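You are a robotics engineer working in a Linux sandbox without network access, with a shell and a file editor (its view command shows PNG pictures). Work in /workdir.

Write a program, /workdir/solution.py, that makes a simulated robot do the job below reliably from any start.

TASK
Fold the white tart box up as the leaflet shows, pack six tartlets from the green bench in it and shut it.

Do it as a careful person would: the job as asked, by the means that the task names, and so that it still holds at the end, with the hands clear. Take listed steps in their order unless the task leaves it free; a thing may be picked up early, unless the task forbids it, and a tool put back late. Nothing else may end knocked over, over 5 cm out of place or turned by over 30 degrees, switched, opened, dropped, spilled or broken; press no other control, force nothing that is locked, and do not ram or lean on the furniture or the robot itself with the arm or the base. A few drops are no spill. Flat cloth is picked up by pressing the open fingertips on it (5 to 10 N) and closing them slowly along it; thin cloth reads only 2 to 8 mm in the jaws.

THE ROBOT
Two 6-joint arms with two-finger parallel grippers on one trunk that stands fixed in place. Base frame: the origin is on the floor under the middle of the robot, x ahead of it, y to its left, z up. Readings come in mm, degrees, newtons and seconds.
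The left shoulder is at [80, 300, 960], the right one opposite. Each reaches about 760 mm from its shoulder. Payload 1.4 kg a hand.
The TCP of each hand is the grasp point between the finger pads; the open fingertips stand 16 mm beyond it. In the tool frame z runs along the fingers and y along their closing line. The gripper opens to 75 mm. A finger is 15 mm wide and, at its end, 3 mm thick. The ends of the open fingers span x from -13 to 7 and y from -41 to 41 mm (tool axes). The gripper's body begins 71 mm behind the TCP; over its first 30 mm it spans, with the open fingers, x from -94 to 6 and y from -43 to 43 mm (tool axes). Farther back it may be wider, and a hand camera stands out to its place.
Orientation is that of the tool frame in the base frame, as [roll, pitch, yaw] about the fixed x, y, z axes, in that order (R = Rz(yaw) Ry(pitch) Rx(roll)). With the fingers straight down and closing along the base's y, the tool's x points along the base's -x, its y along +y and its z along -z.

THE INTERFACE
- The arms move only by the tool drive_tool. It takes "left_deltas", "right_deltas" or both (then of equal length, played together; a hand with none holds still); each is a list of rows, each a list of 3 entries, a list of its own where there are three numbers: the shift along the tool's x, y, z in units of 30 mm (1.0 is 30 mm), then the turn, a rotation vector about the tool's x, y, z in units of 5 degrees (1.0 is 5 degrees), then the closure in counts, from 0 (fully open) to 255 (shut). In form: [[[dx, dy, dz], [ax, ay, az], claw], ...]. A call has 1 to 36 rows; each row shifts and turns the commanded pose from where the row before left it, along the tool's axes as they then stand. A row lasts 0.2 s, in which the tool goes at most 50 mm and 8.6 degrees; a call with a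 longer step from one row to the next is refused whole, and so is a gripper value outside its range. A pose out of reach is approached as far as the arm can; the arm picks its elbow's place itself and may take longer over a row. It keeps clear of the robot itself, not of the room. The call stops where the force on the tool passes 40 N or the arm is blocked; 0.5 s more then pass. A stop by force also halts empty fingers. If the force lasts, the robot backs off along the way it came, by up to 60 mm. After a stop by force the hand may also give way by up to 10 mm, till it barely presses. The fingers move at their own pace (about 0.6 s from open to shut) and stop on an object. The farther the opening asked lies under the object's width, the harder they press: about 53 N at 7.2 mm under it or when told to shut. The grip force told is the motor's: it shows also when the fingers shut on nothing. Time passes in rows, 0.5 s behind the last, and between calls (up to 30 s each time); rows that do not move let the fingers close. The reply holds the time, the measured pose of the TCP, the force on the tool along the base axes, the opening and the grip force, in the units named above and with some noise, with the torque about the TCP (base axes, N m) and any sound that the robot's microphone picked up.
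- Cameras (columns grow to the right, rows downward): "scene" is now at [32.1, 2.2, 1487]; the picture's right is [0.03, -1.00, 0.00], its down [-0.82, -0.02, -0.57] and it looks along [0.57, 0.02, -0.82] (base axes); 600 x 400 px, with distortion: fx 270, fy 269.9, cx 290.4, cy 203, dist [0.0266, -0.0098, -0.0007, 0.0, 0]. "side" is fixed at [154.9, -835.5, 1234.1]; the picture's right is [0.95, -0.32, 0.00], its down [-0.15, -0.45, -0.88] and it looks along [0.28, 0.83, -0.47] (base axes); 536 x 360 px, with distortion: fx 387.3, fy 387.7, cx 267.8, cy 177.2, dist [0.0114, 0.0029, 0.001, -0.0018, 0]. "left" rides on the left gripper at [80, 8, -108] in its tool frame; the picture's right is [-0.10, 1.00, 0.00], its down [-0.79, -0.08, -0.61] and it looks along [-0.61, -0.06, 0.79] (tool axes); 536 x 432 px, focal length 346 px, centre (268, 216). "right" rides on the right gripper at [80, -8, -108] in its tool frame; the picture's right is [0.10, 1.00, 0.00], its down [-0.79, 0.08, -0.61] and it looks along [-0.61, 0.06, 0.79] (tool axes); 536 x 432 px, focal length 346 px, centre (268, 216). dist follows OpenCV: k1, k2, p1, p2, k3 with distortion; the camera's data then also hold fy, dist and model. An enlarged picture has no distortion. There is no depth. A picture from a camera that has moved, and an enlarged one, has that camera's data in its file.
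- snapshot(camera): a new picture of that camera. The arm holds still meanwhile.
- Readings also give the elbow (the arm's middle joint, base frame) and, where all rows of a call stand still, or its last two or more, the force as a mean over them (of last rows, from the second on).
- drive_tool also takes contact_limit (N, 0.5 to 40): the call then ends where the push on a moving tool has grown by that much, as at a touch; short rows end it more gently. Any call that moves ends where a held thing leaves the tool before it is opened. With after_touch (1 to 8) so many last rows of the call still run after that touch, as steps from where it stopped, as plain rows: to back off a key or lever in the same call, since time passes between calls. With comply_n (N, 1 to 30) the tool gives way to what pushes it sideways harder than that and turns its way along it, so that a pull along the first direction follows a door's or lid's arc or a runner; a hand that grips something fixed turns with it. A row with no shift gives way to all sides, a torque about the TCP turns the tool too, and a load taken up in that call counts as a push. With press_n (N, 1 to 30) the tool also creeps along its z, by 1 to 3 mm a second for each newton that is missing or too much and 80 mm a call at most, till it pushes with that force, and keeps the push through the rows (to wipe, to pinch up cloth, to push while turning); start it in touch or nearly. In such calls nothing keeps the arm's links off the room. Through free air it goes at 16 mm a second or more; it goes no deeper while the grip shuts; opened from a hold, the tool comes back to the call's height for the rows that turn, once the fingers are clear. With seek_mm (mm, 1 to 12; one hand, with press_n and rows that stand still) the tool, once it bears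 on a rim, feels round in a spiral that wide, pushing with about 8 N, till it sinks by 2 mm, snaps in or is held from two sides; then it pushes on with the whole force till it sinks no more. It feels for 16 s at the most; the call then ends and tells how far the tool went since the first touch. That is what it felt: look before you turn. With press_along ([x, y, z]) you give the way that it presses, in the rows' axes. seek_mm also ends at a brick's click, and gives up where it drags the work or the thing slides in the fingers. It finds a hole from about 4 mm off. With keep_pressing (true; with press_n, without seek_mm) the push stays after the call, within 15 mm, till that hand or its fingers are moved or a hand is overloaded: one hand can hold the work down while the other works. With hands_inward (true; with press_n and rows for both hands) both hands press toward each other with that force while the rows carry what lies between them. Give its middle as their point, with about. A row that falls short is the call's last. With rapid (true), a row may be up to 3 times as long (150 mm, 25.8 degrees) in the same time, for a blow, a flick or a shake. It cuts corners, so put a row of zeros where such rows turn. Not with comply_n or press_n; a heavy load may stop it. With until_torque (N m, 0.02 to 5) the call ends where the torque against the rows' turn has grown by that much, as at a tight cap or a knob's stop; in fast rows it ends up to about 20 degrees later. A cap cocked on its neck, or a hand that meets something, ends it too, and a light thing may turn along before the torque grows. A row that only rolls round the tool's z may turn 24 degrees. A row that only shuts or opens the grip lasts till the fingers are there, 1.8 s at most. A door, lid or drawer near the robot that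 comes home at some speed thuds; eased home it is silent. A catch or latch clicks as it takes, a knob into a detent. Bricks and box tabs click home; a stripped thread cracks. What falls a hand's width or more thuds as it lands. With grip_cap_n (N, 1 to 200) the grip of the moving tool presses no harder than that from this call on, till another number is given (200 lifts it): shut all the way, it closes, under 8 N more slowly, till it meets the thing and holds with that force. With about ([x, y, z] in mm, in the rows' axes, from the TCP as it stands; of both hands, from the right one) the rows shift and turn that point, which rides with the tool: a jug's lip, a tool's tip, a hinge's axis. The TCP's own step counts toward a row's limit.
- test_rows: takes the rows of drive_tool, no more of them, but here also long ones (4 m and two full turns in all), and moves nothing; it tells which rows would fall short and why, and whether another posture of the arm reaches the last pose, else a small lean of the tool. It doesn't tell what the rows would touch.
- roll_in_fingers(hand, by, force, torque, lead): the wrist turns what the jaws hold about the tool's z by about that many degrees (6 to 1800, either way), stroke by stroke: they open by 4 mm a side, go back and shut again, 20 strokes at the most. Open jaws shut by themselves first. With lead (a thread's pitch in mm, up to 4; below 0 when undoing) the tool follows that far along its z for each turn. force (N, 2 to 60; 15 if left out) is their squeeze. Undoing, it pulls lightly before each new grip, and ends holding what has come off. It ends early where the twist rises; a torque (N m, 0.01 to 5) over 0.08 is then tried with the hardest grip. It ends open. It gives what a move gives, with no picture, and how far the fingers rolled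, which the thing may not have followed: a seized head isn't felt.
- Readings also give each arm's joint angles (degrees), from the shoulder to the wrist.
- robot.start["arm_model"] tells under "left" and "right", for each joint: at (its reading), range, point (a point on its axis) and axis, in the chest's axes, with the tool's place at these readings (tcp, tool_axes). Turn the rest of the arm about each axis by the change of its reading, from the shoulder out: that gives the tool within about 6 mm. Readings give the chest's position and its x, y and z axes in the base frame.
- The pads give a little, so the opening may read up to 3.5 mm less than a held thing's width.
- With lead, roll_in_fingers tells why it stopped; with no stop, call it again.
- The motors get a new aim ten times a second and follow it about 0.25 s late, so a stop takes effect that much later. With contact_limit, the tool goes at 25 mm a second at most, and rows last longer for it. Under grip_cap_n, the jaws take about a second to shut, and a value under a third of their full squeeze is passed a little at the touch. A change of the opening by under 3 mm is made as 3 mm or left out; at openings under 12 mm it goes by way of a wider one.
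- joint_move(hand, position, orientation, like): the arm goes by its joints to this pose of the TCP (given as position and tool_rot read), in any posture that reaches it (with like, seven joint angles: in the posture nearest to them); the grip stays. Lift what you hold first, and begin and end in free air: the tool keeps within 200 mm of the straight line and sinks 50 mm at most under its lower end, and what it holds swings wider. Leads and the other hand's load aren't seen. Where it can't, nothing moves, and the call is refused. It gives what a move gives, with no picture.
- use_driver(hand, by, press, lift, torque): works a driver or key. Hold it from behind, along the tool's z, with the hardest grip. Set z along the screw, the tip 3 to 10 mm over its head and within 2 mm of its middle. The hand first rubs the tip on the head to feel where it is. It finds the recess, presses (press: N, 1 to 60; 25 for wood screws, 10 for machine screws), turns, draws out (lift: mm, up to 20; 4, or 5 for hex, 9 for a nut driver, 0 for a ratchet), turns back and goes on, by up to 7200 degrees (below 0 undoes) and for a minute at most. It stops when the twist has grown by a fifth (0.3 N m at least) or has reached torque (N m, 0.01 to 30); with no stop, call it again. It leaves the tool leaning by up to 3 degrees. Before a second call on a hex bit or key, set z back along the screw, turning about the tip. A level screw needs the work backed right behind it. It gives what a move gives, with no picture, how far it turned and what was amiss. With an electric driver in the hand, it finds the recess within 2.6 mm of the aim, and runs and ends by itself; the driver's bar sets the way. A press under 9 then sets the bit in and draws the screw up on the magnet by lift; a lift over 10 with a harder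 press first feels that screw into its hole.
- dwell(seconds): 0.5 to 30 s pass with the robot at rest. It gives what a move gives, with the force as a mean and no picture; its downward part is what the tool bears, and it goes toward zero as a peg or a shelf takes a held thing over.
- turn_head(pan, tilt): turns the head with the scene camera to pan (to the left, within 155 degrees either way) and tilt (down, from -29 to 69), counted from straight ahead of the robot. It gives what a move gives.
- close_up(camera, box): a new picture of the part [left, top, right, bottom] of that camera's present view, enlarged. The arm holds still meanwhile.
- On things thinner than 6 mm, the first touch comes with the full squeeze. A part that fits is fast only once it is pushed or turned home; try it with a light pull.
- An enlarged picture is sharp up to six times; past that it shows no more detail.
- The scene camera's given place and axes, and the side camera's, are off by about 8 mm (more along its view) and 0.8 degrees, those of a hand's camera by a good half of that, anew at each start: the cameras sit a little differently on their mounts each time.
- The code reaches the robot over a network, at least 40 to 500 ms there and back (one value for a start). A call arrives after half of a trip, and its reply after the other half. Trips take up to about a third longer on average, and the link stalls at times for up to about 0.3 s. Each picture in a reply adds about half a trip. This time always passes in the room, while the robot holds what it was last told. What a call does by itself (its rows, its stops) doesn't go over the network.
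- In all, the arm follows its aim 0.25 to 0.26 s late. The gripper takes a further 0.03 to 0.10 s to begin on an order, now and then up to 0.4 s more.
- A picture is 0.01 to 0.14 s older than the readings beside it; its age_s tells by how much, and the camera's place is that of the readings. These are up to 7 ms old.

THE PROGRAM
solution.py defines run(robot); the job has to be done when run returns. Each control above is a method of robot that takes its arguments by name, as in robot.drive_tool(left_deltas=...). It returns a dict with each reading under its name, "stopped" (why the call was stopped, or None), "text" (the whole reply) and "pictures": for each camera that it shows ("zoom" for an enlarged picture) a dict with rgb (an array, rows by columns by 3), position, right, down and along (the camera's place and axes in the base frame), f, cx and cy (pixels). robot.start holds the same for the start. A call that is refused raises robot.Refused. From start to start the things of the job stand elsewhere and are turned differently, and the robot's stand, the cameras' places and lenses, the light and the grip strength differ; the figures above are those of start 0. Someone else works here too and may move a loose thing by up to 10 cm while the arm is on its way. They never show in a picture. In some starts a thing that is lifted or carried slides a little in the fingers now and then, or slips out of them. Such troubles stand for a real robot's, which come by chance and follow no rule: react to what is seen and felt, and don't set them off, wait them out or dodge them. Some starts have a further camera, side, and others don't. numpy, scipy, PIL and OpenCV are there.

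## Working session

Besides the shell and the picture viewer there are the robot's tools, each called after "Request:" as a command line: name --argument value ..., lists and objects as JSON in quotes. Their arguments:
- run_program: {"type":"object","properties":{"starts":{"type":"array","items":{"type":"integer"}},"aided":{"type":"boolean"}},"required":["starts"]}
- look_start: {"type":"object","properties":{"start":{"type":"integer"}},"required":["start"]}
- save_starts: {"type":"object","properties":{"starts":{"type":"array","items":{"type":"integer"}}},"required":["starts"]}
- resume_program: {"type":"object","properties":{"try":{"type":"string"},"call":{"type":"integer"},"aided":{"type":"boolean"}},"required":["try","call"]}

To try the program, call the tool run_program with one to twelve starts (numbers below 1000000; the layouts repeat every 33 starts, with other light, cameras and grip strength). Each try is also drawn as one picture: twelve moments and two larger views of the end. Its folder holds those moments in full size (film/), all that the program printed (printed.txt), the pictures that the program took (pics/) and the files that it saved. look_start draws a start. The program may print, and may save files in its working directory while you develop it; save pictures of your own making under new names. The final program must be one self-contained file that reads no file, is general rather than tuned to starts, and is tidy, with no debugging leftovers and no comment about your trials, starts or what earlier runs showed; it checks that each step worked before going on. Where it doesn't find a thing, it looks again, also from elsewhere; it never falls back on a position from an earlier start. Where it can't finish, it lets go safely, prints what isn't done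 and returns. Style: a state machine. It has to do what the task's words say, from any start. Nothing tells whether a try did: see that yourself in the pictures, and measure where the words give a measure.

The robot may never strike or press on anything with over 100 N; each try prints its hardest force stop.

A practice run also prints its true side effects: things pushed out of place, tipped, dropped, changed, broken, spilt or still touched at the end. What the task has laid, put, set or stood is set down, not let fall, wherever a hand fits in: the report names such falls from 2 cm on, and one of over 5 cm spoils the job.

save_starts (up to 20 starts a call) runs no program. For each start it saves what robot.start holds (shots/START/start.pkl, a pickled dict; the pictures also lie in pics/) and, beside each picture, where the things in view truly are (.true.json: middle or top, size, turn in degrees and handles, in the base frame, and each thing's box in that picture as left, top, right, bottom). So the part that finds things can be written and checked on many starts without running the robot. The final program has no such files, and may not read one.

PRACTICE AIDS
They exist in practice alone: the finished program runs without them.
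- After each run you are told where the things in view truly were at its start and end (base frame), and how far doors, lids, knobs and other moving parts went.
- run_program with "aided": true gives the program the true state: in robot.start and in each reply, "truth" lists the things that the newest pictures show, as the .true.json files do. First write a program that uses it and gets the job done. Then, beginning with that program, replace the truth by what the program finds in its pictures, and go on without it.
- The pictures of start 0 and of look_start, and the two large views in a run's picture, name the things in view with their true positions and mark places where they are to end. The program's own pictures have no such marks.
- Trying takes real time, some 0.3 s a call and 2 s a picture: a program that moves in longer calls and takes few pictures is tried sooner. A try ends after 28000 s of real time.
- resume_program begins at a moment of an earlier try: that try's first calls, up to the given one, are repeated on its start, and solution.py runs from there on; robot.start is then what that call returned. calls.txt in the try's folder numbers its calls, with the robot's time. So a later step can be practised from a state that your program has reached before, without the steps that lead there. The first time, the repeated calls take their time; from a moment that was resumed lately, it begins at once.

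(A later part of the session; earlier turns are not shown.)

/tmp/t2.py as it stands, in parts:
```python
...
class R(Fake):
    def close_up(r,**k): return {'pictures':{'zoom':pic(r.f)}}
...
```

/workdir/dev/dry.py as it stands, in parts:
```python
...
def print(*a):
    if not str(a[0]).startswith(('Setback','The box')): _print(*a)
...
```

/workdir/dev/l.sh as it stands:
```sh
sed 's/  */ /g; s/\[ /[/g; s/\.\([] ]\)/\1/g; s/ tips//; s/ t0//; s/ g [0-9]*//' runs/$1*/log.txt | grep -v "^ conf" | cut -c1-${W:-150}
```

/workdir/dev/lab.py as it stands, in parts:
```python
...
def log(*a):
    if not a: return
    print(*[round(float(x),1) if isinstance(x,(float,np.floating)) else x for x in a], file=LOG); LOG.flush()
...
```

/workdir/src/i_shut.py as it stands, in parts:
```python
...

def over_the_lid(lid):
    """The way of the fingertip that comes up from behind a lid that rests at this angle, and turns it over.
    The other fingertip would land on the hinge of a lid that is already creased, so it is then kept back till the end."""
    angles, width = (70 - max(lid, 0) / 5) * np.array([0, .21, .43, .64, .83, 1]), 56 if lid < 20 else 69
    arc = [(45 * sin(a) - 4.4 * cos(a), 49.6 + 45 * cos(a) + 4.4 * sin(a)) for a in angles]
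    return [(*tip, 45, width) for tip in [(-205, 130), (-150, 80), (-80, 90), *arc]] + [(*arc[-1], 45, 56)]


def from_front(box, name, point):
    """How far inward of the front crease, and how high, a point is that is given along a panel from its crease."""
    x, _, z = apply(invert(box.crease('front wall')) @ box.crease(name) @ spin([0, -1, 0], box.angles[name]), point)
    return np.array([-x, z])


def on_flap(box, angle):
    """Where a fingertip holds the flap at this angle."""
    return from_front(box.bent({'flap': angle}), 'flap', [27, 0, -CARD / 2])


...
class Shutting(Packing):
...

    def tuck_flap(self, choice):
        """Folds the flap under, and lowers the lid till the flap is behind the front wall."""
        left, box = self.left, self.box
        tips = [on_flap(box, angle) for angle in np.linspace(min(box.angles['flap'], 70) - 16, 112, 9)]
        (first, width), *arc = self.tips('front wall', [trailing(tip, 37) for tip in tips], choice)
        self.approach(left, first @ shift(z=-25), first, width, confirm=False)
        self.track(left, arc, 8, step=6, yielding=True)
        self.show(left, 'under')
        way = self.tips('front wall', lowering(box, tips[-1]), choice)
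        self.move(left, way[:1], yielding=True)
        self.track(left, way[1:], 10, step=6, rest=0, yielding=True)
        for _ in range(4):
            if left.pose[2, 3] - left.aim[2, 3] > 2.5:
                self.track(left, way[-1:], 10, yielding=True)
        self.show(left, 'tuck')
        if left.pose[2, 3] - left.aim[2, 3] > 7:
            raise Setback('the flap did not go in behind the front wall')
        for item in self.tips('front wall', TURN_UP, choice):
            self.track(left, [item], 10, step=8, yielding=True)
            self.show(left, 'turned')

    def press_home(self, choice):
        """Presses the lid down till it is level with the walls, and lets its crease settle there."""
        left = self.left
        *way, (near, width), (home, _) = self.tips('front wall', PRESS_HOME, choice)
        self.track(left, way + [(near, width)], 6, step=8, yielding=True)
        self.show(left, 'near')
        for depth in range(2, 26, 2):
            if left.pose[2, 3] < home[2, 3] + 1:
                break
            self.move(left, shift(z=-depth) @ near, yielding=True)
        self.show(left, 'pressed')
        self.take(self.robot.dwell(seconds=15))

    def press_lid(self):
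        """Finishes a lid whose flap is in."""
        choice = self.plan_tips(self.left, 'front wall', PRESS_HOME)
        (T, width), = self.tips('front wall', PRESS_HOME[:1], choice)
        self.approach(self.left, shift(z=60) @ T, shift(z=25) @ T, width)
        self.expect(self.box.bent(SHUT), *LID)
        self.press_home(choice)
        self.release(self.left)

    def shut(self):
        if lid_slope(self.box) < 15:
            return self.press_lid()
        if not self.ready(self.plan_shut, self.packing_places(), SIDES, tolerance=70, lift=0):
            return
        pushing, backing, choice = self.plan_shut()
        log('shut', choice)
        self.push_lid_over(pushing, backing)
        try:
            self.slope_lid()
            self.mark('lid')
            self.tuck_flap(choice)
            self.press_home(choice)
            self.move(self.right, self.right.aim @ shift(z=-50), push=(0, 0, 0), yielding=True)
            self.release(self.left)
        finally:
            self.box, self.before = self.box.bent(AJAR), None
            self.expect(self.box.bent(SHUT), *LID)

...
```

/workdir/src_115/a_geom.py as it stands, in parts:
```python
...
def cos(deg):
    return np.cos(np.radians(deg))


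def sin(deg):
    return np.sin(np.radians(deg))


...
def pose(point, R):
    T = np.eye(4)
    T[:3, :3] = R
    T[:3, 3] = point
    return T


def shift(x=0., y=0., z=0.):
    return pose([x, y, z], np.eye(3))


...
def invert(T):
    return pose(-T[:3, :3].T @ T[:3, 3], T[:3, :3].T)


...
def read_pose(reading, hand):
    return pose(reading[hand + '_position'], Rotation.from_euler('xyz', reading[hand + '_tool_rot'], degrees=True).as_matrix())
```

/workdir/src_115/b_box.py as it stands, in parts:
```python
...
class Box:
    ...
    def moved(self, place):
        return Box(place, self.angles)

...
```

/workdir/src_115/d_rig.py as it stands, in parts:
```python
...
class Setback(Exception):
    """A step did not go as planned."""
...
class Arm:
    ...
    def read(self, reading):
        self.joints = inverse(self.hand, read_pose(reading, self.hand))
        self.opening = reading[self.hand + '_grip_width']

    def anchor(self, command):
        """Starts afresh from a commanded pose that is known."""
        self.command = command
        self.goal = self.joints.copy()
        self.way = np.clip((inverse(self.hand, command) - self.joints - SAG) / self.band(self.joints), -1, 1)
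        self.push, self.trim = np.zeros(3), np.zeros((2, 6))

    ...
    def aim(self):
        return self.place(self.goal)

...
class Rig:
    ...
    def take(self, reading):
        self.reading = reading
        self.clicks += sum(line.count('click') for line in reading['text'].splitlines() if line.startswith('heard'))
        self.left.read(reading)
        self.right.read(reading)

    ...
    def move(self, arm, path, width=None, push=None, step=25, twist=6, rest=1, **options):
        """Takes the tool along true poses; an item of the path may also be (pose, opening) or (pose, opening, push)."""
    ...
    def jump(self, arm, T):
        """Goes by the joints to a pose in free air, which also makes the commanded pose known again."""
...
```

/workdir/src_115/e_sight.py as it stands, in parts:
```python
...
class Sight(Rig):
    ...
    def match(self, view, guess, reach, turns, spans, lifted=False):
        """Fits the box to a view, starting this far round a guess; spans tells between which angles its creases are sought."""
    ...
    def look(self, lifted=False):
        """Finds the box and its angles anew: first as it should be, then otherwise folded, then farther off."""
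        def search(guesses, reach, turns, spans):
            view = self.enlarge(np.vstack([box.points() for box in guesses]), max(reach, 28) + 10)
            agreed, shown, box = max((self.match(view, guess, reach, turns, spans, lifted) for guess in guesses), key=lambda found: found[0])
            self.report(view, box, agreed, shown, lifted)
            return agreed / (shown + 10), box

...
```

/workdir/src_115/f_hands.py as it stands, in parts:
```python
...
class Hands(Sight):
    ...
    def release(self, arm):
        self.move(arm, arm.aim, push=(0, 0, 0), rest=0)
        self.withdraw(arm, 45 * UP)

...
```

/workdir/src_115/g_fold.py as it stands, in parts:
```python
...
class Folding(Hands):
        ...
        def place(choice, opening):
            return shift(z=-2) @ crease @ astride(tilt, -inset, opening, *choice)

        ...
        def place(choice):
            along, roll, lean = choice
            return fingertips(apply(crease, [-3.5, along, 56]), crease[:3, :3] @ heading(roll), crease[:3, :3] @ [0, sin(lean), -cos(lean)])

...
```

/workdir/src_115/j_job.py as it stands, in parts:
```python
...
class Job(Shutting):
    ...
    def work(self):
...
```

```bash
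cd /workdir && ls runs | tail -50 | tr '\n' ' '; echo; for d in runs/09[5-9]* runs/10* runs/11[0-4]* runs/11[67]*; do if [ -f $d/log.txt ]; then python3 - $d <<'PY'
import sys,re
L=open(sys.argv[1]+'/log.txt').read().split('\n');o=[]
for l in L:
    m=re.match(r'\s*> (tuck|turned|near|pressed) l .*?err \[(.*?)\] F \[(.*?)\]',l)
    if m:
        e=[int(float(x)) for x in m[2].split()];F=[int(float(x)) for x in m[3].split()]
        fl=re.search(r' f=(-?\d+)',l)
        o.append(f"{m[1][:2]}{e[2]}/{F[2]}"+(f" f{fl[1]}" if fl and m[1]=='pressed' else '')+(' |' if m[1]=='pressed' else ''))
if o: print(sys.argv[1][5:],' '.join(o))
PY
fi; done
```

```text
109_start104 109_start105 109_start107 109_start108 109_start109 109_start111 110_start101 110_start102 110_start104 110_start105 110_start107 110_start108 110_start109 110_start110 110_start111 110_start112 111_start20 111_start21 111_start22 111_start23 111_start24 111_start25 111_start26 111_start27 111_start28 111_start29 111_start30 111_start31 112_start32 113_start29 114_start29 115_start133 115_start137 115_start141 115_start145 115_start149 115_start154 115_start158 115_start162 115_start172 115_start180 115_start53 115_start62 116_start119 116_start20 116_start53 116_start86 117_start137 118_start137 119_start137 
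095_start0 tu2/5 tu5/5 tu7/4 tu9/5 tu9/4 tu-7/3 tu-8/-4 tu-3/3 tu5/4 tu9/4 tu5/4 pr29/13 | tu-1/5 tu-4/4 tu-3/7 tu-8/5 tu-4/6 tu0/5 pr26/12 | tu-13/1 tu-10/1 tu1/2 tu8/4 tu8/4 tu5/5 pr13/5 |
095_start1 tu-3/3 tu-6/-5 tu1/3 tu7/3 tu10/4
095_start11 tu2/5 tu-1/2 tu5/5 tu6/4 tu4/4 tu5/5 pr19/9 |
095_start7 tu2/4 tu-5/-4 tu0/3 tu5/4 tu5/4 tu6/4 pr9/4 |
096_start10 tu7/5 tu5/4 tu4/3 tu4/3 tu-2/1 pr30/15 | tu1/5 tu1/5 tu1/5 tu1/5 tu0/1 pr9/4 |
096_start11 tu5/3 tu3/4 tu3/3 tu3/3 tu2/0 pr7/4 |
096_start12 tu2/5 tu2/5 tu2/5 tu2/5 tu-7/1 pr11/4 | tu5/4 tu4/5 tu3/4 tu1/3 tu-6/1 pr10/5 | tu4/3 tu1/4 tu1/4 tu1/4 tu-7/1 pr8/4 | tu-2/4 tu-2/4 tu-2/4 tu-2/4 tu-2/1 pr7/4 | tu0/4 tu0/4 tu0/4 tu0/4 tu-7/2 pr30/14 | tu3/4 tu0/5 tu0/5 tu0/5 tu-9/1 pr19/10 |
096_start13 tu-5/4 tu-5/4 tu-5/4 tu-5/4 tu-1/1 pr8/5 |
096_start3 tu5/4 tu5/3 tu2/4 tu2/4 tu-4/2 pr32/13 | tu1/5 tu1/5 tu1/5 tu1/5 tu-7/1 pr4/4 |
096_start4 tu24/17 tu23/17 tu23/17 tu23/16 tu4/5 tu2/5 tu2/5 tu2/5 tu-4/0 pr8/5 |
096_start5 tu-3/4 tu-3/4 tu-3/4 tu-3/4 tu-6/1 pr8/4 |
096_start8 tu2/4 tu2/4 tu2/4 tu2/4 tu1/3 pr32/16 | tu-2/4 tu-2/4 tu-2/4 tu-2/4 tu-4/1 pr2/4 | tu30/20 tu30/20 tu30/19 tu30/19 tu1/4 tu1/4 tu1/4 tu1/4 tu-1/0 pr4/3 | tu2/4 tu2/4 tu2/4 tu2/4 tu-4/1 pr3/4 | tu26/20 tu26/21 tu26/21 tu26/20
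096_start9 tu-1/5 tu-1/5 tu-1/5 tu-1/5 tu-7/1 pr10/4 |
099_start0 tu1/5 tu10/-2 pr21/10 | tu5/9 tu10/0 pr20/12 |
099_start1 tu3/4 tu7/-1 pr0/2 |
099_start11 tu-3/5 tu6/0 pr18/10 | tu16/13 tu8/6 tu19/13 tu14/14
099_start14 tu1/5 tu8/0 pr10/4 |
099_start15 tu1/4 tu6/0 pr8/4 |
099_start16 tu2/4 tu7/1 pr8/4 |
099_start17 tu1/5 tu2/-2 pr0/4 |
099_start18 tu2/5 tu6/-1 pr0/2 |
099_start19 tu1/4 tu7/-1 pr6/3 |
099_start2 tu2/6 tu7/-1 pr8/4 |
099_start8 tu-2/5 tu8/-2 pr4/4 |
105_start10 tu2/4 tu2/2 tu2/2 tu2/0 ne6/2 pr-1/4 |
105_start12 tu1/5 tu1/2 tu1/1 tu3/0 ne6/1 pr-3/1 |
105_start13 tu-1/6 tu-1/2 tu3/1 tu2/0 ne-3/0 pr-3/2 |
105_start3 tu1/4 tu3/2 tu4/2 tu4/1 ne4/1 pr-1/3 |
105_start35 tu2/4 tu0/2 tu0/2 tu3/0 ne1/3 pr0/6 |
105_start40 tu2/4 tu4/2 tu7/2 tu5/2 ne-5/2 pr-4/3 |
105_start44 tu1/5 tu0/2 tu2/1 tu4/0 ne2/2 pr-2/5 |
105_start5 tu1/6 tu-1/2 tu3/0 tu3/1 ne0/2 pr0/4 |
105_start6 tu1/4 tu7/3 tu6/2 tu-3/1 ne-3/0 pr-4/3 |
105_start9 tu2/3 tu2/2 tu2/2 tu1/0 ne7/1 pr4/4 |
111_start21 tu-1/4 tu2/2 tu2/2 tu5/0 ne3/1 pr-2/4 |
111_start22 tu1/4 tu-2/3 tu0/2 tu-1/1 ne-1/1 pr-1/4 |
111_start23 tu2/5 tu3/2 tu3/2 tu3/0 ne1/2 pr2/5 |
111_start24 tu2/4 tu-3/2 tu-1/1 tu1/0 ne1/1 pr-4/2 |
111_start25 tu2/4 tu4/1 tu7/2 tu-2/1 ne-1/1 pr-1/1 |
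111_start26 tu0/4 tu-1/3 tu0/1 tu2/1 ne0/2 pr2/4 |
111_start27 tu2/4 tu-7/2 tu-1/2 tu1/-1 ne8/2 pr2/4 |
111_start28 tu2/5 tu2/2 tu5/1 tu5/1 ne5/2 pr-4/2 |
111_start30 tu2/4 tu-3/2 tu-3/3 tu-5/0 ne-2/1 pr-5/2 |
111_start31 tu1/4 tu0/2 tu1/2 tu2/0 ne5/2 pr-4/3 |
114_start29 tu2/4 tu2/1 tu1/2 tu3/2 ne-1/1 pr-1/5 |
117_start137 tu2/5 tu-2/1 tu2/2 tu3/0 ne4/3 pr-1/3 |
```

```bash
cd /workdir && cat /tmp/ed1.py && python3 - <<'PY'
exec(open('/tmp/ed1.py').read())
f='src/i_shut.py'
import re
s=open(f).read()
a=s.index('def over_the_lid');b=s.index('def from_front')
s=s[:a]+'''def over_the_lid(lid):
    """The way of the fingertip that comes up from behind a lid that rests at this angle, and turns it over."""
    angles = (70 - max(lid, 0) / 5) * np.array([0, .21, .43, .64, .83, 1, 1])
    arc = [(45 * sin(a) - 4.4 * cos(a), 49.6 + 45 * cos(a) + 4.4 * sin(a)) for a in angles]
    return [(*tip, 45, 56) for tip in [(-205, 130), (-150, 80), (-80, 90), *arc]]


'''+s[b:]
def rep(o,n):
    global s
    assert s.count(o)==1,o
    s=s.replace(o,n)
rep('''    def tuck_flap(self, choice):
        """Folds the flap under, and lowers the lid till the flap is behind the front wall."""
        left, box = self.left, self.box
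        tips = [on_flap(box, angle) for angle in np.linspace(min(box.angles['flap'], 70) - 16, 112, 9)]
''','''    def tuck_flap(self, choice, flap):
        """Folds the flap under from this angle, and lowers the lid till the flap is behind the front wall."""
        left, box = self.left, self.box
        tips = [on_flap(box, angle) for angle in np.linspace(flap - 16, 112, 9)]
''')
rep('''    def press_home(self, choice):
''','''    def press_home(self, choice, most_lag):
''')
rep('''                break
            self.move(left, shift(z=-depth) @ near, yielding=True)
''','''                break
            if left.pose[2, 3] - left.aim[2, 3] > most_lag:
                raise Setback('the lid does not go down')
            self.move(left, shift(z=-depth) @ near, yielding=True)
            self.show(left, 'deeper')
''')
rep('''        self.press_home(choice)
        self.release(self.left)

    def shut''','''        self.press_home(choice, 25)
        self.release(self.left)

    def shut''')
rep('''        log('shut', choice)
''','''        creased = self.box.angles['lid'] > 20
        log('shut', choice)
''')
rep('''            self.tuck_flap(choice)
            self.press_home(choice)
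''','''            self.tuck_flap(choice, 28 if creased else min(self.box.angles['flap'], 70))
            self.press_home(choice, 12)
''')
open(f,'w').write(s)
PY
cat > dev/x.py <<'EOF'
class X(Lab,Job):
    n=0;watch=('flap','lid','back wall')
    def tuck_flap(s,choice,flap):
        s.n+=1
        if s.n<=1: s.box=s.box.moved(s.box.place@shift(y=-18))
        super().tuck_flap(choice,flap)
    def show(s,arm,tag=''):
        s.robot.close_up(camera='scene',box=[150,120,420,300]);super().show(arm,tag)
    def shut(s):
        if s.n>=3: raise SystemExit('enough')
        super().shut()
    def main(s):
        s.take(s.robot.start)
        for a in s.left,s.right:
            a.width=a.opening;a.anchor(read_pose(s.reading,a.hand));a.adrift=True;s.jump(a,a.aim)
        s.look()
        if s.robot.B is not None: s.G=s.box.place@invert(s.robot.B)
        s.patience=3
        s.work()
EOF
sh dev/mk.sh 115_start137 967
```

```text
def sub(path, old, new, count=1):
    s = open(path).read()
    assert s.count(old) >= 1, (path, old[:70])
    assert count != 1 or s.count(old) == 1, ('ambiguous', path, old[:70])
    open(path, 'w').write(s.replace(old, new))
115_start137 967
```

Request:
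resume_program --try "115_start137" --call 967 --aided true

```text
start 137: the program ran to its end; ended at 1738 s after 93 calls; force stops 0; side effects: none; picture: runs/120_start137/film.png
truly, at the start (base frame, mm): white tart box middle [403.0, -221.0, 751.0], turned -167.0 degrees; tartlet middle [299.0, 14.0, 760.0], turned -63.0 degrees; white tart box inside top [404.0, -222.0, 753.0], turned -167.0 degrees; tartlet middle [409.0, 150.0, 760.0], turned 35.0 degrees; tartlet middle [420.0, 21.0, 760.0], turned -13.0 degrees; tartlet middle [513.0, 25.0, 760.0], turned 80.0 degrees; tartlet middle [320.0, 112.0, 760.0], turned -67.0 degrees; tartlet middle [596.0, 35.0, 760.0], turned 140.0 degrees; white tart box right front ear middle [255.0, -146.0, 751.0], turned to -0.0 degrees (shut 90.0, open 0.0); white tart box front wall middle [381.0, -119.0, 751.0], turned to -0.0 degrees (shut 90.0, open 0.0); white tart box wall top middle [374.0, -92.0, 751.0], turned to -0.0 degrees (shut 90.0, open 0.0); white tart box inner wall middle [369.0, -65.0, 751.0], turned to -0.0 degrees (shut 90.0, open 0.0); white tart box right side middle [278.0, -249.0, 751.0], turned to 0.0 degrees (shut 90.0, open 0.0); white tart box left front ear middle [506.0, -90.0, 751.0], turned to -0.0 degrees (shut 90.0, open 0.0); white tart box right back ear middle [300.0, -349.0, 751.0], turned to 0.0 degrees (shut 90.0, open 0.0); white tart box back wall middle [426.0, -322.0, 751.0], turned to -0.0 degrees (shut 90.0, open 0.0)
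truly, at the end (base frame, mm): white tart box middle [404.0, -135.0, 751.0], turned 172.0 degrees; tartlet middle [412.0, -109.0, 763.0], turned 170.0 degrees; white tart box inside top [404.0, -137.0, 753.0], turned 172.0 degrees; tartlet middle [469.0, -119.0, 763.0], turned 115.0 degrees; tartlet middle [403.0, -169.0, 763.0], turned -116.0 degrees; tartlet middle [346.0, -160.0, 763.0], turned -119.0 degrees; tartlet middle [458.0, -176.0, 763.0], turned -47.0 degrees; tartlet middle [353.0, -102.0, 763.0], turned -46.0 degrees; blue cooling block middle [275.0, 695.0, 785.0], turned 0.0 degrees; white tart box lid middle [390.0, -232.0, 862.0], turned to 50.6 degrees (shut 90.0, open 0.0); white tart box right lid wing middle [295.0, -200.0, 862.0], turned to 91.2 degrees (shut 90.0, open 0.0); white tart box lid flap middle [394.0, -202.0, 944.0], turned to 50.6 degrees (shut 90.0, open 0.0); white tart box right back ear middle [317.0, -200.0, 776.0], turned to 88.7 degrees (shut 90.0, open 0.0); white tart box back wall middle [391.0, -229.0, 770.0], turned to 49.3 degrees (shut 90.0, open 0.0); white tart box left lid wing middle [491.0, -227.0, 862.0], turned to 91.0 degrees (shut 90.0, open 0.0); white tart box left back ear middle [469.0, -221.0, 776.0], turned to 89.9 degrees (shut 90.0, open 0.0)
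truly, parts that move: white tart box right front ear turns from 90 (shut) to 0 (open) degrees: -0 at the start, -0 to 89.6 on the way, 89.6 at the end; white tart box front wall turns from 90 (shut) to 0 (open) degrees: -0 at the start, -0 to 89.9 on the way, 89.6 at the end; white tart box wall top turns from 90 (shut) to 0 (open) degrees: -0 at the start, -0 to 75.6 on the way, 75.5 at the end; white tart box inner wall turns from 90 (shut) to 0 (open) degrees: -0 at the start, -0 to 103.4 on the way, 103.4 at the end; white tart box right side turns from 90 (shut) to 0 (open) degrees: 0 at the start, 0 to 89.5 on the way, 89.5 at the end; white tart box left front ear turns from 90 (shut) to 0 (open) degrees: -0 at the start, -0 to -0 on the way, -0 at the end; white tart box right back ear turns from 90 (shut) to 0 (open) degrees: 0 at the start, 0 to 90.9 on the way, 88.7 at the end; white tart box back wall turns from 90 (shut) to 0 (open) degrees: -0 at the start, -0 to 90.6 on the way, 49.3 at the end
Setback in shutting the box: the lid does not go down
The box is folded, packed and shut.
```

```bash
cd /workdir && W=170 sh dev/l.sh 120 | tail -40
```

```text
 look970 0.38 [402 -130] 172 e [0 -4 -0] fw=89(0) wt=82(0) iw=96(0) ns=89(0) nfe=90(0) fs=91(0) ffe=90(0) fbe=89(0)
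shut (0, 12, 1)
 > over r [-2 41 70] [-1 80 31] err [-3 1 -0] F [-2 3 6] w 54.7 box[403 -124] y173 f=68 l=62 bw=90
 look992 0.33 [404 -129] 172 e [0 -1 -1] bw=89(90) l=66(62) f=65(68) ffe=90(0)
@992 lid t=1674/41
 > under l [-0 -80 85] [-1 -54 111] err [-0 -7 -3] F [12 -10 2] w 36.9 box[403 -124] y172 f=71 l=67 bw=89
 > tuck l [-0 -84 56] [-0 -63 77] err [-1 1 1] F [-0 -6 6] w 29.6 box[403 -131] y172 f=64 l=83 bw=86
 > turned l [-0 -88 56] [-0 -64 74] err [-1 1 -0] F [8 -10 3] w 29.6 box[403 -133] y172 f=60 l=84 bw=87
 > turned l [-0 -77 60] [1 -51 75] err [-0 13 5] F [8 -8 2] w 30.0 box[403 -133] y172 f=64 l=83 bw=86
 > turned l [2 -80 61] [3 -45 71] err [1 21 4] F [9 -7 1] w 36.9 box[403 -133] y172 f=62 l=83 bw=88
 > near l [-1 -104 61] [-1 -61 65] err [-1 10 5] F [-3 4 5] w 44.1 box[403 -131] y172 f=53 l=84 bw=90
 > deeper l [-1 -105 58] [-1 -61 62] err [-1 9 4] F [0 4 5] w 44.1 box[403 -131] y172 f=46 l=85 bw=90
 > deeper l [-1 -105 58] [-1 -61 62] err [-1 9 6] F [-0 3 6] w 44.1 box[403 -131] y172 f=45 l=85 bw=90
 > deeper l [-1 -105 57] [-1 -61 61] err [-1 9 7] F [0 3 6] w 44.1 box[403 -131] y172 f=44 l=85 bw=90
 > deeper l [-1 -106 57] [-1 -62 60] err [-2 9 8] F [0 3 7] w 44.1 box[403 -131] y172 f=42 l=85 bw=90
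 > deeper l [-1 -106 55] [-1 -62 59] err [-2 9 9] F [-2 4 8] w 44.1 box[403 -131] y172 f=38 l=86 bw=90
 > deeper l [-1 -106 55] [-1 -62 59] err [-1 9 10] F [-1 4 8] w 44.1 box[403 -131] y172 f=35 l=86 bw=90
 > deeper l [-1 -106 54] [-1 -62 58] err [-1 9 12] F [-1 3 9] w 44.1 box[403 -131] y172 f=32 l=86 bw=90
 > deeper l [-1 -106 54] [-1 -62 57] err [-1 9 13] F [-1 4 9] w 44.1 box[403 -131] y172 f=30 l=86 bw=90
SETBACK the lid does not go down ['shut:2420', 'shut:2192', 'press_home:2164'] box[403 -131] y172 f=30 l=86 bw=90
 look1058 0.26 [404 -140] 172 e [0 -0 -0] bw=106(49) l=91(51) f=63(51) ffe=90(0)
 look1059 0.14 [408 -111] 171 e [4 29 -0] bw=45(49) l=45(51) f=64(51) ffe=90(0)
@1060 shutting the box t=1730/144
```

View /workdir/runs/120_start137/film.png

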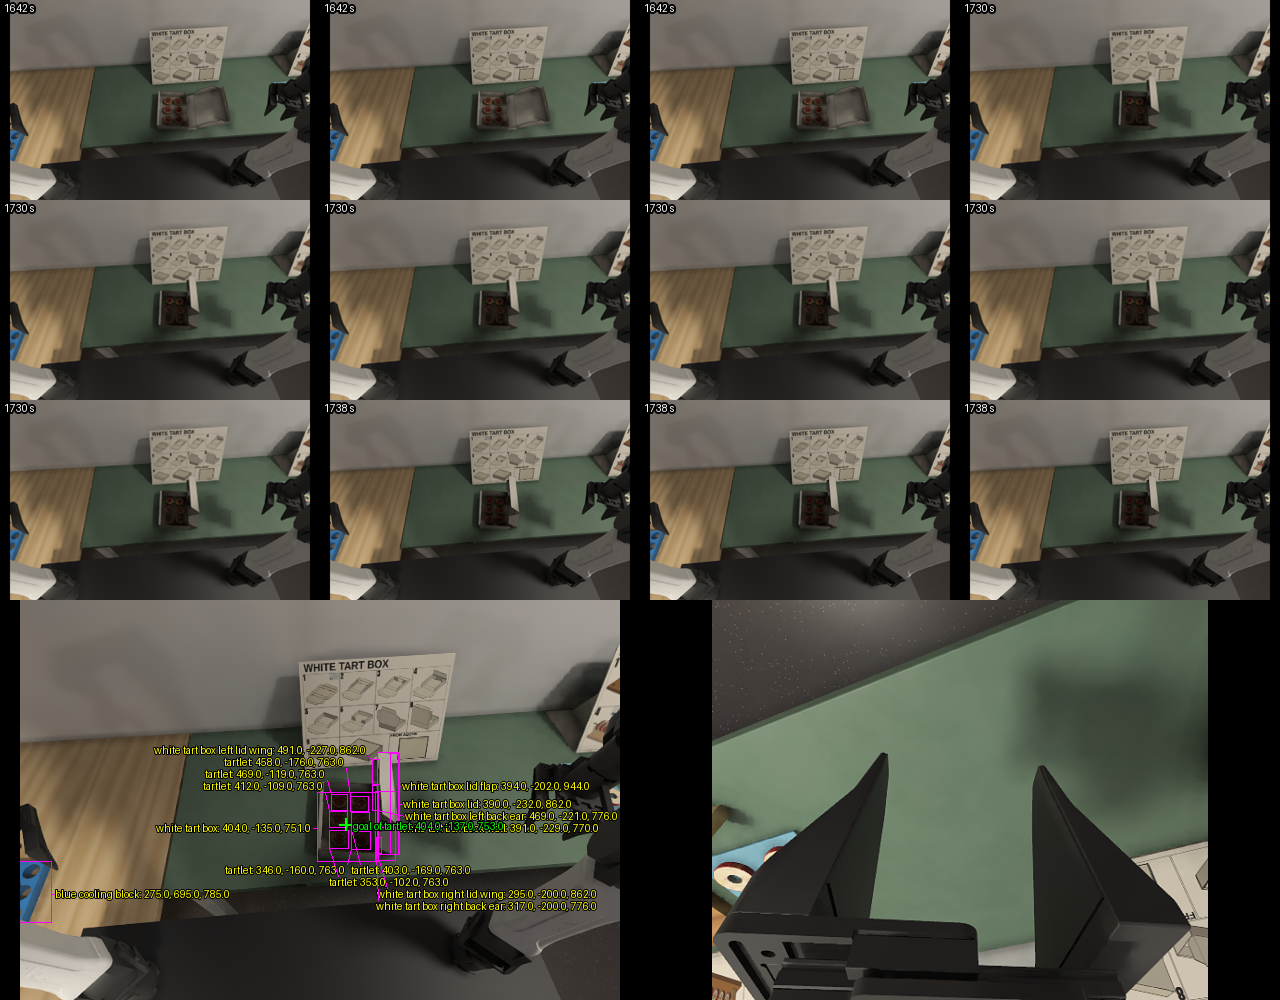

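```bash
cd /workdir && cat src/e_sight.py
```

```text
# ------------------------------------------------------------------ finding things

FILLING_HEIGHT = 15.
TARTLET = np.array([(r * cos(a), r * sin(a), z) for r, z in ((19.2, 0), (23.7, 16)) for a in range(0, 360, 6)])
HEAD_VIEWS = [(-5, 58), (6, 54), (-16, 61)]
FLAT = np.r_[60, 60, 60, 8, 8, 8, np.full(len(NAMES) - 1, .01)]
# How far, in mm and degrees, the robot may be from its drawings: the scene camera, and an arm's joints, foot and camera.
SCENE_SPREAD = np.array([6, 6, 9, .6, .6, .6])
ARM_SPREAD = np.array([1, 1, 1, 2.5, 2.5, 2.5, 5, 5, 5, .5, .5, .5, 4, 4, 4, .5, .5, .5])
TRUNK_SAG = np.array([0, 0, 0, 0, -.8, 0])
FINGER_OUTLINE = np.array([(-26.5, 0, -10), (-6, 0, TIP), (5.7, 0, TIP), (5.7, 2.7, TIP), (6.7, 6.5, -10)])


def small_move(step):
    return nudged(np.eye(4), step)


def mounting(hand, step):
    return nudged(shift(*arm_base(hand)), step + TRUNK_SAG) @ shift(*-arm_base(hand))


def in_hand_view(uv):
    """Which pixels of a hand's camera the shut fingers leave free."""
    u, v = uv[..., 0], uv[..., 1]
    return (u > 0) & (u < 536) & (v > 0) & (v < 335) & (np.abs(u - 268) > np.minimum((v - 148) * .74, 130))


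def fingertips_in(view, width):
    """The middle of the open fingertips in the camera's frame, or None. The view's camera is given in the tool's frame."""
    marks = []
    for side in 1, -1:
        outline = (FINGER_OUTLINE + [0, width / 2, 0]) * [1, side, 1]
        for a, b, count in zip(outline, outline[1:], (7, 4, 2, 9)):
            marks += [(a + (i + .5) / count * (b - a), side * unit(b - a)) for i in range(count)]
    points, along = map(np.array, zip(*marks))
    way = (view.project(points + along) - view.project(points))[:, ::-1] * [-1, 1]
    way /= np.linalg.norm(way, axis=1)[:, None]
    across, steps = np.arange(-15, 15, .6), np.arange(-2.5, 2.6, .25)
    moves = np.stack(np.meshgrid(across, across, np.arange(-12, 13, 2.)), -1).reshape(-1, 3) @ view.camera[:3, :3].T
    fall = np.maximum(-(sample(view.slope, view.project(points + moves[:, None])) * way).sum(2), 0)
    move = moves[(fall / (fall + .04)).mean(1).argmax()]
    for _ in range(3):
        uv = view.project(points + move)
        contrast = view.contrast(dict(uv=uv, way=way, darkening=np.ones(len(uv))), steps)
        peak = np.maximum(contrast - .8 * contrast.max(1)[:, None], 0)
        miss = peak @ steps / (peak.sum(1) + 1e-6)
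        trust = np.clip(contrast.max(1) - .3, 0, .3) / (1 + miss ** 2)
        slopes = ((view.project(points + move + np.eye(3)[:, None]) - uv) * way).sum(2).T
        move = move + np.linalg.lstsq(slopes * trust[:, None], miss * trust, rcond=None)[0]
    return apply(invert(view.camera), move + [0, 0, TIP]) if contrast.max(1).mean() > .47 else None


def green_level(greenness, seen):
    """The greenness that parts the bench from all else."""
    return np.percentile(greenness[seen], 93) - .11


def blank_in(view):
    """The flat blank, roughly, from its outline against the bench."""
    greenness, _, light, seen = view.plan(PLAN_X, PLAN_Y, BENCH)
    green = greenness > green_level(greenness, seen)
    white = ~green & (light > np.median(light[green & seen]) - .1)
    image = np.pad(np.where(white, 1, -1) * seen, 60).astype(np.float32)
    found = []
    for yaw in range(0, 360, 3):
        inside = np.zeros((181, 181), np.uint8)
        for outline in OUTLINES.values():
            cv2.fillPoly(inside, [np.round((outline @ turn(UP, yaw).T)[:, 1::-1] / CELL + 90).astype(np.int32)], 1)
        band = cv2.dilate(inside, np.ones((9, 9))) - inside
        template = (inside / inside.sum() - band / band.sum()).astype(np.float32)
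        _, score, _, (j, i) = cv2.minMaxLoc(cv2.matchTemplate(image, template, cv2.TM_CCORR))
        found.append((score, PLAN_X[0] + (i + 30) * CELL, PLAN_Y[0] + (j + 30) * CELL, yaw))
    return Box(lying(*max(found)[1:]))


def tartlet_fit(view, foot, sink=.01):
    """Draws a tartlet onto the outline of its crust. Gives the middle of its foot, whose height may be off by sink."""
    crust, start = view.colour[..., 0] - view.colour[..., 2], foot
    ways, spread = np.array([heading(a)[:2] for a in range(0, 360, 10)]), np.array([20, 20, sink])
    for reach in np.array([8, 5, 3, 2]) * view.f / np.linalg.norm(foot - view.camera[:3, 3]):
        points = foot + TARTLET[(view.project(foot + TARTLET) @ ways.T).argmax(0)]
        uv, steps = view.project(points), np.arange(-reach - 2, reach + 2.1, .5)
        spots = uv[:, None] + ways[:, None] * steps[:, None]
        profile = sample(crust, spots)
        fall = np.maximum(profile[:, :-6] - profile[:, 6:], 0) * (profile[:, 6:] < np.percentile(profile, 25) + .35)
        fall *= sample(view.open, spots)[:, 3:-3] * (fall > .6 * fall.max(1)[:, None])
        miss = fall @ steps[3:-3] / (fall.sum(1) + 1e-6)
        slopes = ((view.project(points + np.eye(3)[:, None]) - uv) * ways).sum(2).T
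        step = np.zeros(3)
        for softness in reach, reach / 2, reach / 3:
            weights = np.clip(fall.max(1) - .1, 0, .3) / (1 + ((miss - slopes @ step) / softness) ** 2)
            step = np.linalg.solve(slopes.T * weights @ slopes + np.diag(spread ** -2.), slopes.T * weights @ miss + (start - foot) / spread ** 2)
        foot = foot + step
    return foot


def fruit_in(redness, seen):
    return (seen & (redness > np.percentile(redness[seen], 20) + .57)).astype(np.float32)


def tartlets_in(view, xs, ys, ground=BENCH):
    """The middles (x, y) of the tartlets over a grid, found by their red fruit."""
    cell = xs[1] - xs[0]
    _, redness, _, seen = view.plan(xs, ys, ground + FILLING_HEIGHT)
    red = fruit_in(redness, seen)
    i, j = np.indices((2 * round(34 / cell) + 1,) * 2) - round(34 / cell)
    inner, outer = np.hypot(i, j) * cell < 19, (np.hypot(i, j) * cell > 28) & (np.hypot(i, j) * cell < 34)
    score = cv2.filter2D(red, -1, inner / inner.sum() - outer / outer.sum(), borderType=cv2.BORDER_CONSTANT)
    spots = []
    while score.max() > .25:
        i, j = np.unravel_index(score.argmax(), score.shape)
        spots.append(tartlet_fit(view, np.array([xs[i], ys[j], ground]))[:2])
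        cv2.circle(score, (int(j), int(i)), round(34 / cell), 0, -1)
    return spots


def tartlet_balls(spots, ground=BENCH):
    ring = [(0, 0, 9, 11)] + [(14.5 * cos(a), 14.5 * sin(a), 9, 11) for a in range(0, 360, 45)]
    return np.array([np.add([*spot, ground, 0], ball) for spot in spots for ball in ring]).reshape(-1, 4)


class Sight(Rig):
    """Keeps track of the box (self.box), the tartlets and the bench."""

    def __init__(self, robot):
        super().__init__(robot)
        self.eyes = {hand: invert(read_pose(robot.start, hand)) @ camera_pose(robot.start['pictures'][hand]) for hand in SIGN}
        self.tips_seen = {hand: fingertips_in(View(robot.start['pictures'][hand], self.eyes[hand]), robot.start[hand + '_grip_width'])
                          for hand in SIGN}
        self.eye_errors = dict.fromkeys(('scene', *SIGN), np.eye(4))
        self.box = self.before = self.head = None
        self.unsure, self.tartlets, self.awkward = (), [], []
        self.head_turns = self.mishaps = 0

    def things(self):
        card = np.vstack([box.points() for box in (self.box, self.before) if box] + [[0, 0, BENCH]])
        return np.vstack([np.c_[card, np.full(len(card), 2.)], tartlet_balls(self.tartlets)])

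    def reach(self, arm, T, width):
        self.travel(arm, T, width, self.things())
        if arm.adrift:
            with suppress(self.robot.Refused):
                self.jump(arm, T)

    def park(self, arm):
        """Takes a hand out of the scene camera's way."""
        T = pose([245, 485 * SIGN[arm.hand], 955], frame(-UP, [-1, -.5 * SIGN[arm.hand], 0]))
        if apart(arm.aim, T)[0] > 30:
            self.reach(arm, T, arm.width)

    def enlarge(self, points, margin):
        """A close-up by the scene camera of these points and what is round them."""
        uv = self.head.project(np.vstack([points + [x, y, 0] for x in (-margin, margin) for y in (-margin, margin)]))
        box = np.r_[np.maximum(uv.min(0), 0), np.minimum(uv.max(0), self.head.size)]
        picture = self.robot.close_up(camera='scene', box=box.tolist())['pictures']['zoom']
        view = View(picture, camera_pose(picture) @ self.eye_errors['scene'])
        for arm in self.left, self.right:
            view.hide(arm.balls(arm.pose, arm.opening))
        return view

    def overview(self):
        return self.enlarge(np.array([[x, y, BENCH] for x in (240, 780) for y in (-650, 400)]), 20)

    def flat_fit(self, view, box, reach, turns):
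        """The flat blank as a camera sees it, how doubtful that is, and how well it agrees."""
        _, box = max((view.shifted(box.moved(box.place @ spin(UP, yaw)), reach) for yaw in turns), key=lambda found: found[0])
        box, doubt = view.fit(box, box, FLAT, (12, 8, 6, 4, 3, 2, 2))
        agreed, shown = view.agreement(box)
        return box, doubt[:6, :6], agreed / (shown + 10)

    def aim_head(self):
        """Turns the head to the next of its views of the bench."""
        pan, tilt = HEAD_VIEWS[self.head_turns % len(HEAD_VIEWS)]
        self.head_turns += 1
        self.take(self.robot.turn_head(pan=pan, tilt=tilt))
        picture = self.robot.snapshot(camera='scene')['pictures']['scene']
        self.head = Lens(picture, camera_pose(picture))

    def find_blank(self):
        rough = blank_in(self.overview())
        view = self.enlarge(rough.points(), 35)
        box, doubt, agreement = self.flat_fit(view, rough, 24, (-3, 0, 3))
        log('blank', rough.place[:2, 3], bearing(rough.place[:, 0]), offset(rough.place, box.place), agreement * 100)
        if agreement < .3:
            raise Setback('the flat box is not to be seen')
        self.box = Box(levelled(box.place))
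        self.sightings = [('scene', view.camera @ invert(self.eye_errors['scene']), view.camera, box.place, doubt)]
        self.adjust()
        self.chart_bench()

    def adjust(self):
        """Finds the blank's place and the errors of the cameras and the arms that best explain all that they have seen."""
        start, spread = self.box.place, np.r_[100, 100, 30, SCENE_SPREAD, ARM_SPREAD, ARM_SPREAD]

        def unpack(x):
            return nudged(start, np.r_[x[:2], 0, 0, 0, x[2]]), small_move(x[3:9]), {'left': x[9:27], 'right': x[27:]}

        def misses(x):
            place, scene, arms = unpack(x)
            rows = []
            for (name, read, assumed, seen, _), scale in zip(self.sightings, scales):
                camera = read @ scene if name == 'scene' else (
                    mounting(name, arms[name][6:12]) @ forward(name, read + arms[name][:6]) @ self.eyes[name] @ small_move(arms[name][12:]))
                miss = scale @ offset(seen, assumed @ invert(camera) @ place)
                rows.append(miss / (1 + miss @ miss / 40) ** .4)
            for hand, tips in self.tips_seen.items():
                if tips is not None:
                    rows.append((apply(invert(self.eyes[hand] @ small_move(arms[hand][12:])), [0, 0, TIP]) - tips) / (.6, .6, 1.3))
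            return np.concatenate(rows + [x / spread])

        play = np.diag([.8, .8, .8, .15, .15, .15]) ** 2
        scales = [np.linalg.inv(np.linalg.cholesky(doubt + play / (25 if name == 'scene' else 1))) for name, *_, doubt in self.sightings]
        result = least_squares(misses, np.zeros(len(spread)), x_scale=spread, ftol=1e-4)
        place, self.eye_errors['scene'], arms = unpack(result.x)
        self.box = Box(place)
        for arm in self.left, self.right:
            errors = arms[arm.hand]
            arm.offsets, arm.mount, self.eye_errors[arm.hand] = errors[:6], mounting(arm.hand, errors[6:12]), small_move(errors[12:])
        self.result = result

    def chart_bench(self):
        """Maps the green bench: its free top, its near edge, and the fence that the leaflet and the wall make behind it."""
        view = self.overview()
        greenness, _, _, seen = view.plan(PLAN_X, PLAN_Y, BENCH)
        green = cv2.medianBlur((seen & (greenness > green_level(greenness, seen))).astype(np.uint8), 3)
        top = green.copy()
        for outline in OUTLINES.values():
            cells = np.round((apply(self.box.place, outline)[:, 1::-1] - [PLAN_Y[0], PLAN_X[0]]) / CELL).astype(np.int32)
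            cv2.polylines(cv2.fillPoly(top, [cells], 1), [cells], True, 1, 3)
        spots = tartlets_in(view, np.arange(180, 800, 2.), np.arange(-400, 500, 2.))
        for x, y in spots:
            cv2.circle(top, [round((y - PLAN_Y[0]) / CELL), round((x - PLAN_X[0]) / CELL)], round(42 / CELL), 1, -1)
        _, parts = cv2.connectedComponents(cv2.morphologyEx(top, cv2.MORPH_CLOSE, np.ones((3, 3))))
        top = parts == parts[tuple(np.round((self.box.place[:2, 3] - [PLAN_X[0], PLAN_Y[0]]) / CELL).astype(int))]
        columns = top.sum(0) * CELL > 150
        self.edge = np.median(PLAN_X[top.argmax(0)][columns]) + 8
        self.bench = top & (PLAN_X > self.edge)[:, None]
        backs = np.where(columns & (PLAN_Y > -600), PLAN_X[len(PLAN_X) - 1 - top[::-1].argmax(0)], PLAN_X[-1])
        self.left.fence = self.right.fence = minimum_filter1d(median_filter(backs, 15), 9)
        self.find_tartlets()

    def on_bench(self, spot, margin):
        i, j = np.round((spot - [PLAN_X[0], PLAN_Y[0]]) / CELL).astype(int)
        cells = round(margin / CELL)
        return min(i, j) >= cells and self.bench[i - cells:i + cells + 1, j - cells:j + cells + 1].all()

    def find_tartlets(self):
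        xs, ys = np.arange(self.edge - 20, 800, 1.5), np.arange(-350, PLAN_Y[self.bench.any(0)].max(), 1.5)
        view = self.enlarge(np.array([[x, y, BENCH] for x in xs[[0, -1]] for y in ys[[0, -1]]]), 10)
        self.tartlets = [spot for spot in tartlets_in(view, xs, ys, BENCH + 1) if self.on_bench(spot, 0)]

    def hand_view(self, arm):
        """A picture by a hand's camera, and the joints' readings that go with it."""
        picture = self.robot.snapshot(camera=arm.hand)['pictures'][arm.hand]
        q = inverse(arm.hand, camera_pose(picture) @ invert(self.eyes[arm.hand]))
        return View(picture, arm.place(q) @ self.eyes[arm.hand] @ self.eye_errors[arm.hand]), q

    def viewpoints(self, arm, count):
        """Poses, as unlike each other as may be, from which a hand's camera sees much of the flat blank."""
        dice, eye, other = np.random.default_rng(self.head_turns), self.eyes[arm.hand], self.other(arm)
        lens, rim = Lens(self.robot.start['pictures'][arm.hand], eye), apply(self.box.place, RIM_POINT[RIM_JOINED < 0][::4])
        found = []
        for _ in range(6000):
            R = from_rotvec([*dice.normal(0, 30, 2), 0]) @ frame(-UP, heading(dice.uniform(0, 360)))
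            target = apply(self.box.place, [dice.uniform(-60, 60), dice.uniform(-120, 220), 0])
            T = pose(target - R @ (eye[:3, 3] + dice.uniform(240, 420) * unit([-.45, 0, .89])), R)
            if T[2, 3] > BENCH + 70 and (R @ eye[:3, 2])[2] < -.6 and in_hand_view(lens.project(apply(invert(T), rim))).mean() > .5:
                if arm.room(T, 0, other) > 8 and arm.solve(T)[1] > -25 and arm.solve(T)[2] < 145:
                    found.append(arm.solve(T))
        chosen = found[:1]
        while len(chosen) < min(count, len(found)):
            chosen.append(found[cdist(found, chosen, w=[2, 2, 1, 1, 1, .4], metric='euclidean').min(1).argmax()])
        return [arm.place(q) for q in sorted(chosen, key=lambda q: q[5])]

    def calibrate(self):
        """Lets each hand look at the blank from many sides, to learn where the hand truly is."""
        for arm in self.right, self.left:
            good = 0
            for T in self.viewpoints(arm, 11):
                try:
                    self.reach(arm, T, 0)
                except Setback:
                    continue
                self.take(self.robot.dwell(seconds=.6))
                view, q = self.hand_view(arm)
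                view.open *= in_hand_view(np.stack(np.meshgrid(*map(np.arange, view.size)), -1))
                box, doubt, agreement = self.flat_fit(view, self.box, 20 if good > 2 else 56, (-2, 0, 2) if good > 2 else range(-6, 7, 2))
                if agreement > .3:
                    good += 1
                    self.sightings.append((arm.hand, q, view.camera, box.place, doubt))
                    if good < 5:
                        self.adjust()
            self.park(arm)
            if good < 6:
                raise Setback(f'the {arm.hand} camera did not see the box often enough')
        self.adjust()
        box, _, agreement = self.flat_fit(self.enlarge(self.box.points(), 35), self.box, 24, (0,))
        if agreement < .3 or apart(self.box.place, box.place)[0] > 4:
            raise Setback('the box was moved while the hands looked at it')
        self.chart_bench()

    def expect(self, box, *unsure):
        """Notes what the box should be like after the coming move, and which of its angles are then to be measured."""
        self.before, self.box, self.unsure = self.before or self.box, box, tuple(dict.fromkeys(self.unsure + unsure))

    def match(self, view, guess, reach, turns, spans, lifted=False):
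        """Fits the box to a view, starting this far round a guess; spans tells between which angles its creases are sought."""
        spread = np.r_[15, 15, (10, 5, 5) if lifted else (.7, .15, .15), 4, [12 if name in spans else 2 for name in NAMES[1:]]]
        _, box = max((view.shifted(guess.moved(guess.place @ spin(UP, yaw)), reach) for yaw in turns), key=lambda found: found[0])
        for ranges in (8, 6, 4), (5, 4, 3, 2, 2):
            for name, (least, most) in spans.items():
                angles = np.arange(max(least, -12), most, 2.5)
                trials = [box.bent({name: angle}) for angle in angles]
                if name == 'lid' and 'back wall' in spans:
                    slope = sum(max(trials, key=lambda trial: view.agreement(trial)[0]).angles[part] for part in LID[:2])
                    trials += [box.bent({'lid': angle, 'back wall': slope - angle}) for angle in angles if abs(slope - angle - 48) < 50]
                box = max(trials, key=lambda trial: view.agreement(trial)[0] - abs(trial.angles[name] - guess.angles[name]) / 60)
            settled = guess.bent({name: box.angles[name] for name in spans})
            box, _ = view.fit(box, settled.moved(guess.place if lifted else levelled(box.place)), spread, ranges)
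        return (*view.agreement(box), box if lifted else box.moved(levelled(box.place)))

    def look(self, lifted=False):
        """Finds the box and its angles anew: first as it should be, then otherwise folded, then farther off."""
        def search(guesses, reach, turns, spans):
            view = self.enlarge(np.vstack([box.points() for box in guesses]), max(reach, 28) + 10)
            agreed, shown, box = max((self.match(view, guess, reach, turns, spans, lifted) for guess in guesses), key=lambda found: found[0])
            self.report(view, box, agreed, shown, lifted)
            return agreed / (shown + 10), box

        def between(names, below, above):
            return {name: (min(box.angles[name] for box in states) - below, max(box.angles[name] for box in states) + above) for name in names}

        states = [box for box in (self.box, self.before) if box]
        usual, wide = between(self.unsure, 15, 22), between(LID if self.clicks > 1 else FRONT, 45, 45)
        found = [search(states, 28, (-4, 0, 4), usual)]
        if found[0][0] < .28:
            agreement, box = search(states, 4, (0,), {**usual, **wide})
            found.append((agreement - .02, box))
        for reach, turns in (132, range(-40, 41, 4)), (280, range(-70, 71, 5)):
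            if max(agreement for agreement, _ in found) < .24:
                place = search(states, reach, turns, usual)[1].place
                found.append(search([state.moved(place) for state in states], 28, (-4, 0, 4), {**usual, **wide}))
        agreement, box = max(found, key=lambda item: item[0])
        if agreement < .19:
            raise Setback('the box cannot be made out')
        self.box, self.before, self.unsure = box, None, ()

    def confirm(self):
        """Makes sure, with a hand about to touch it, that the box still is where it was seen."""
        view = self.enlarge(self.box.points(), 38)
        near, far = (self.match(view, self.box, reach, (0,), {}) for reach in (4, 28))
        agreed, shown, box = far if far[0] > 1.15 * near[0] else near
        self.report(view, box, agreed, shown, 'confirm')
        distance, angle = apart(self.box.place, box.place)
        if shown > 40 and (agreed < .15 * shown or distance > 7 or angle > 4):
            raise Setback('the box is not where it was')
```

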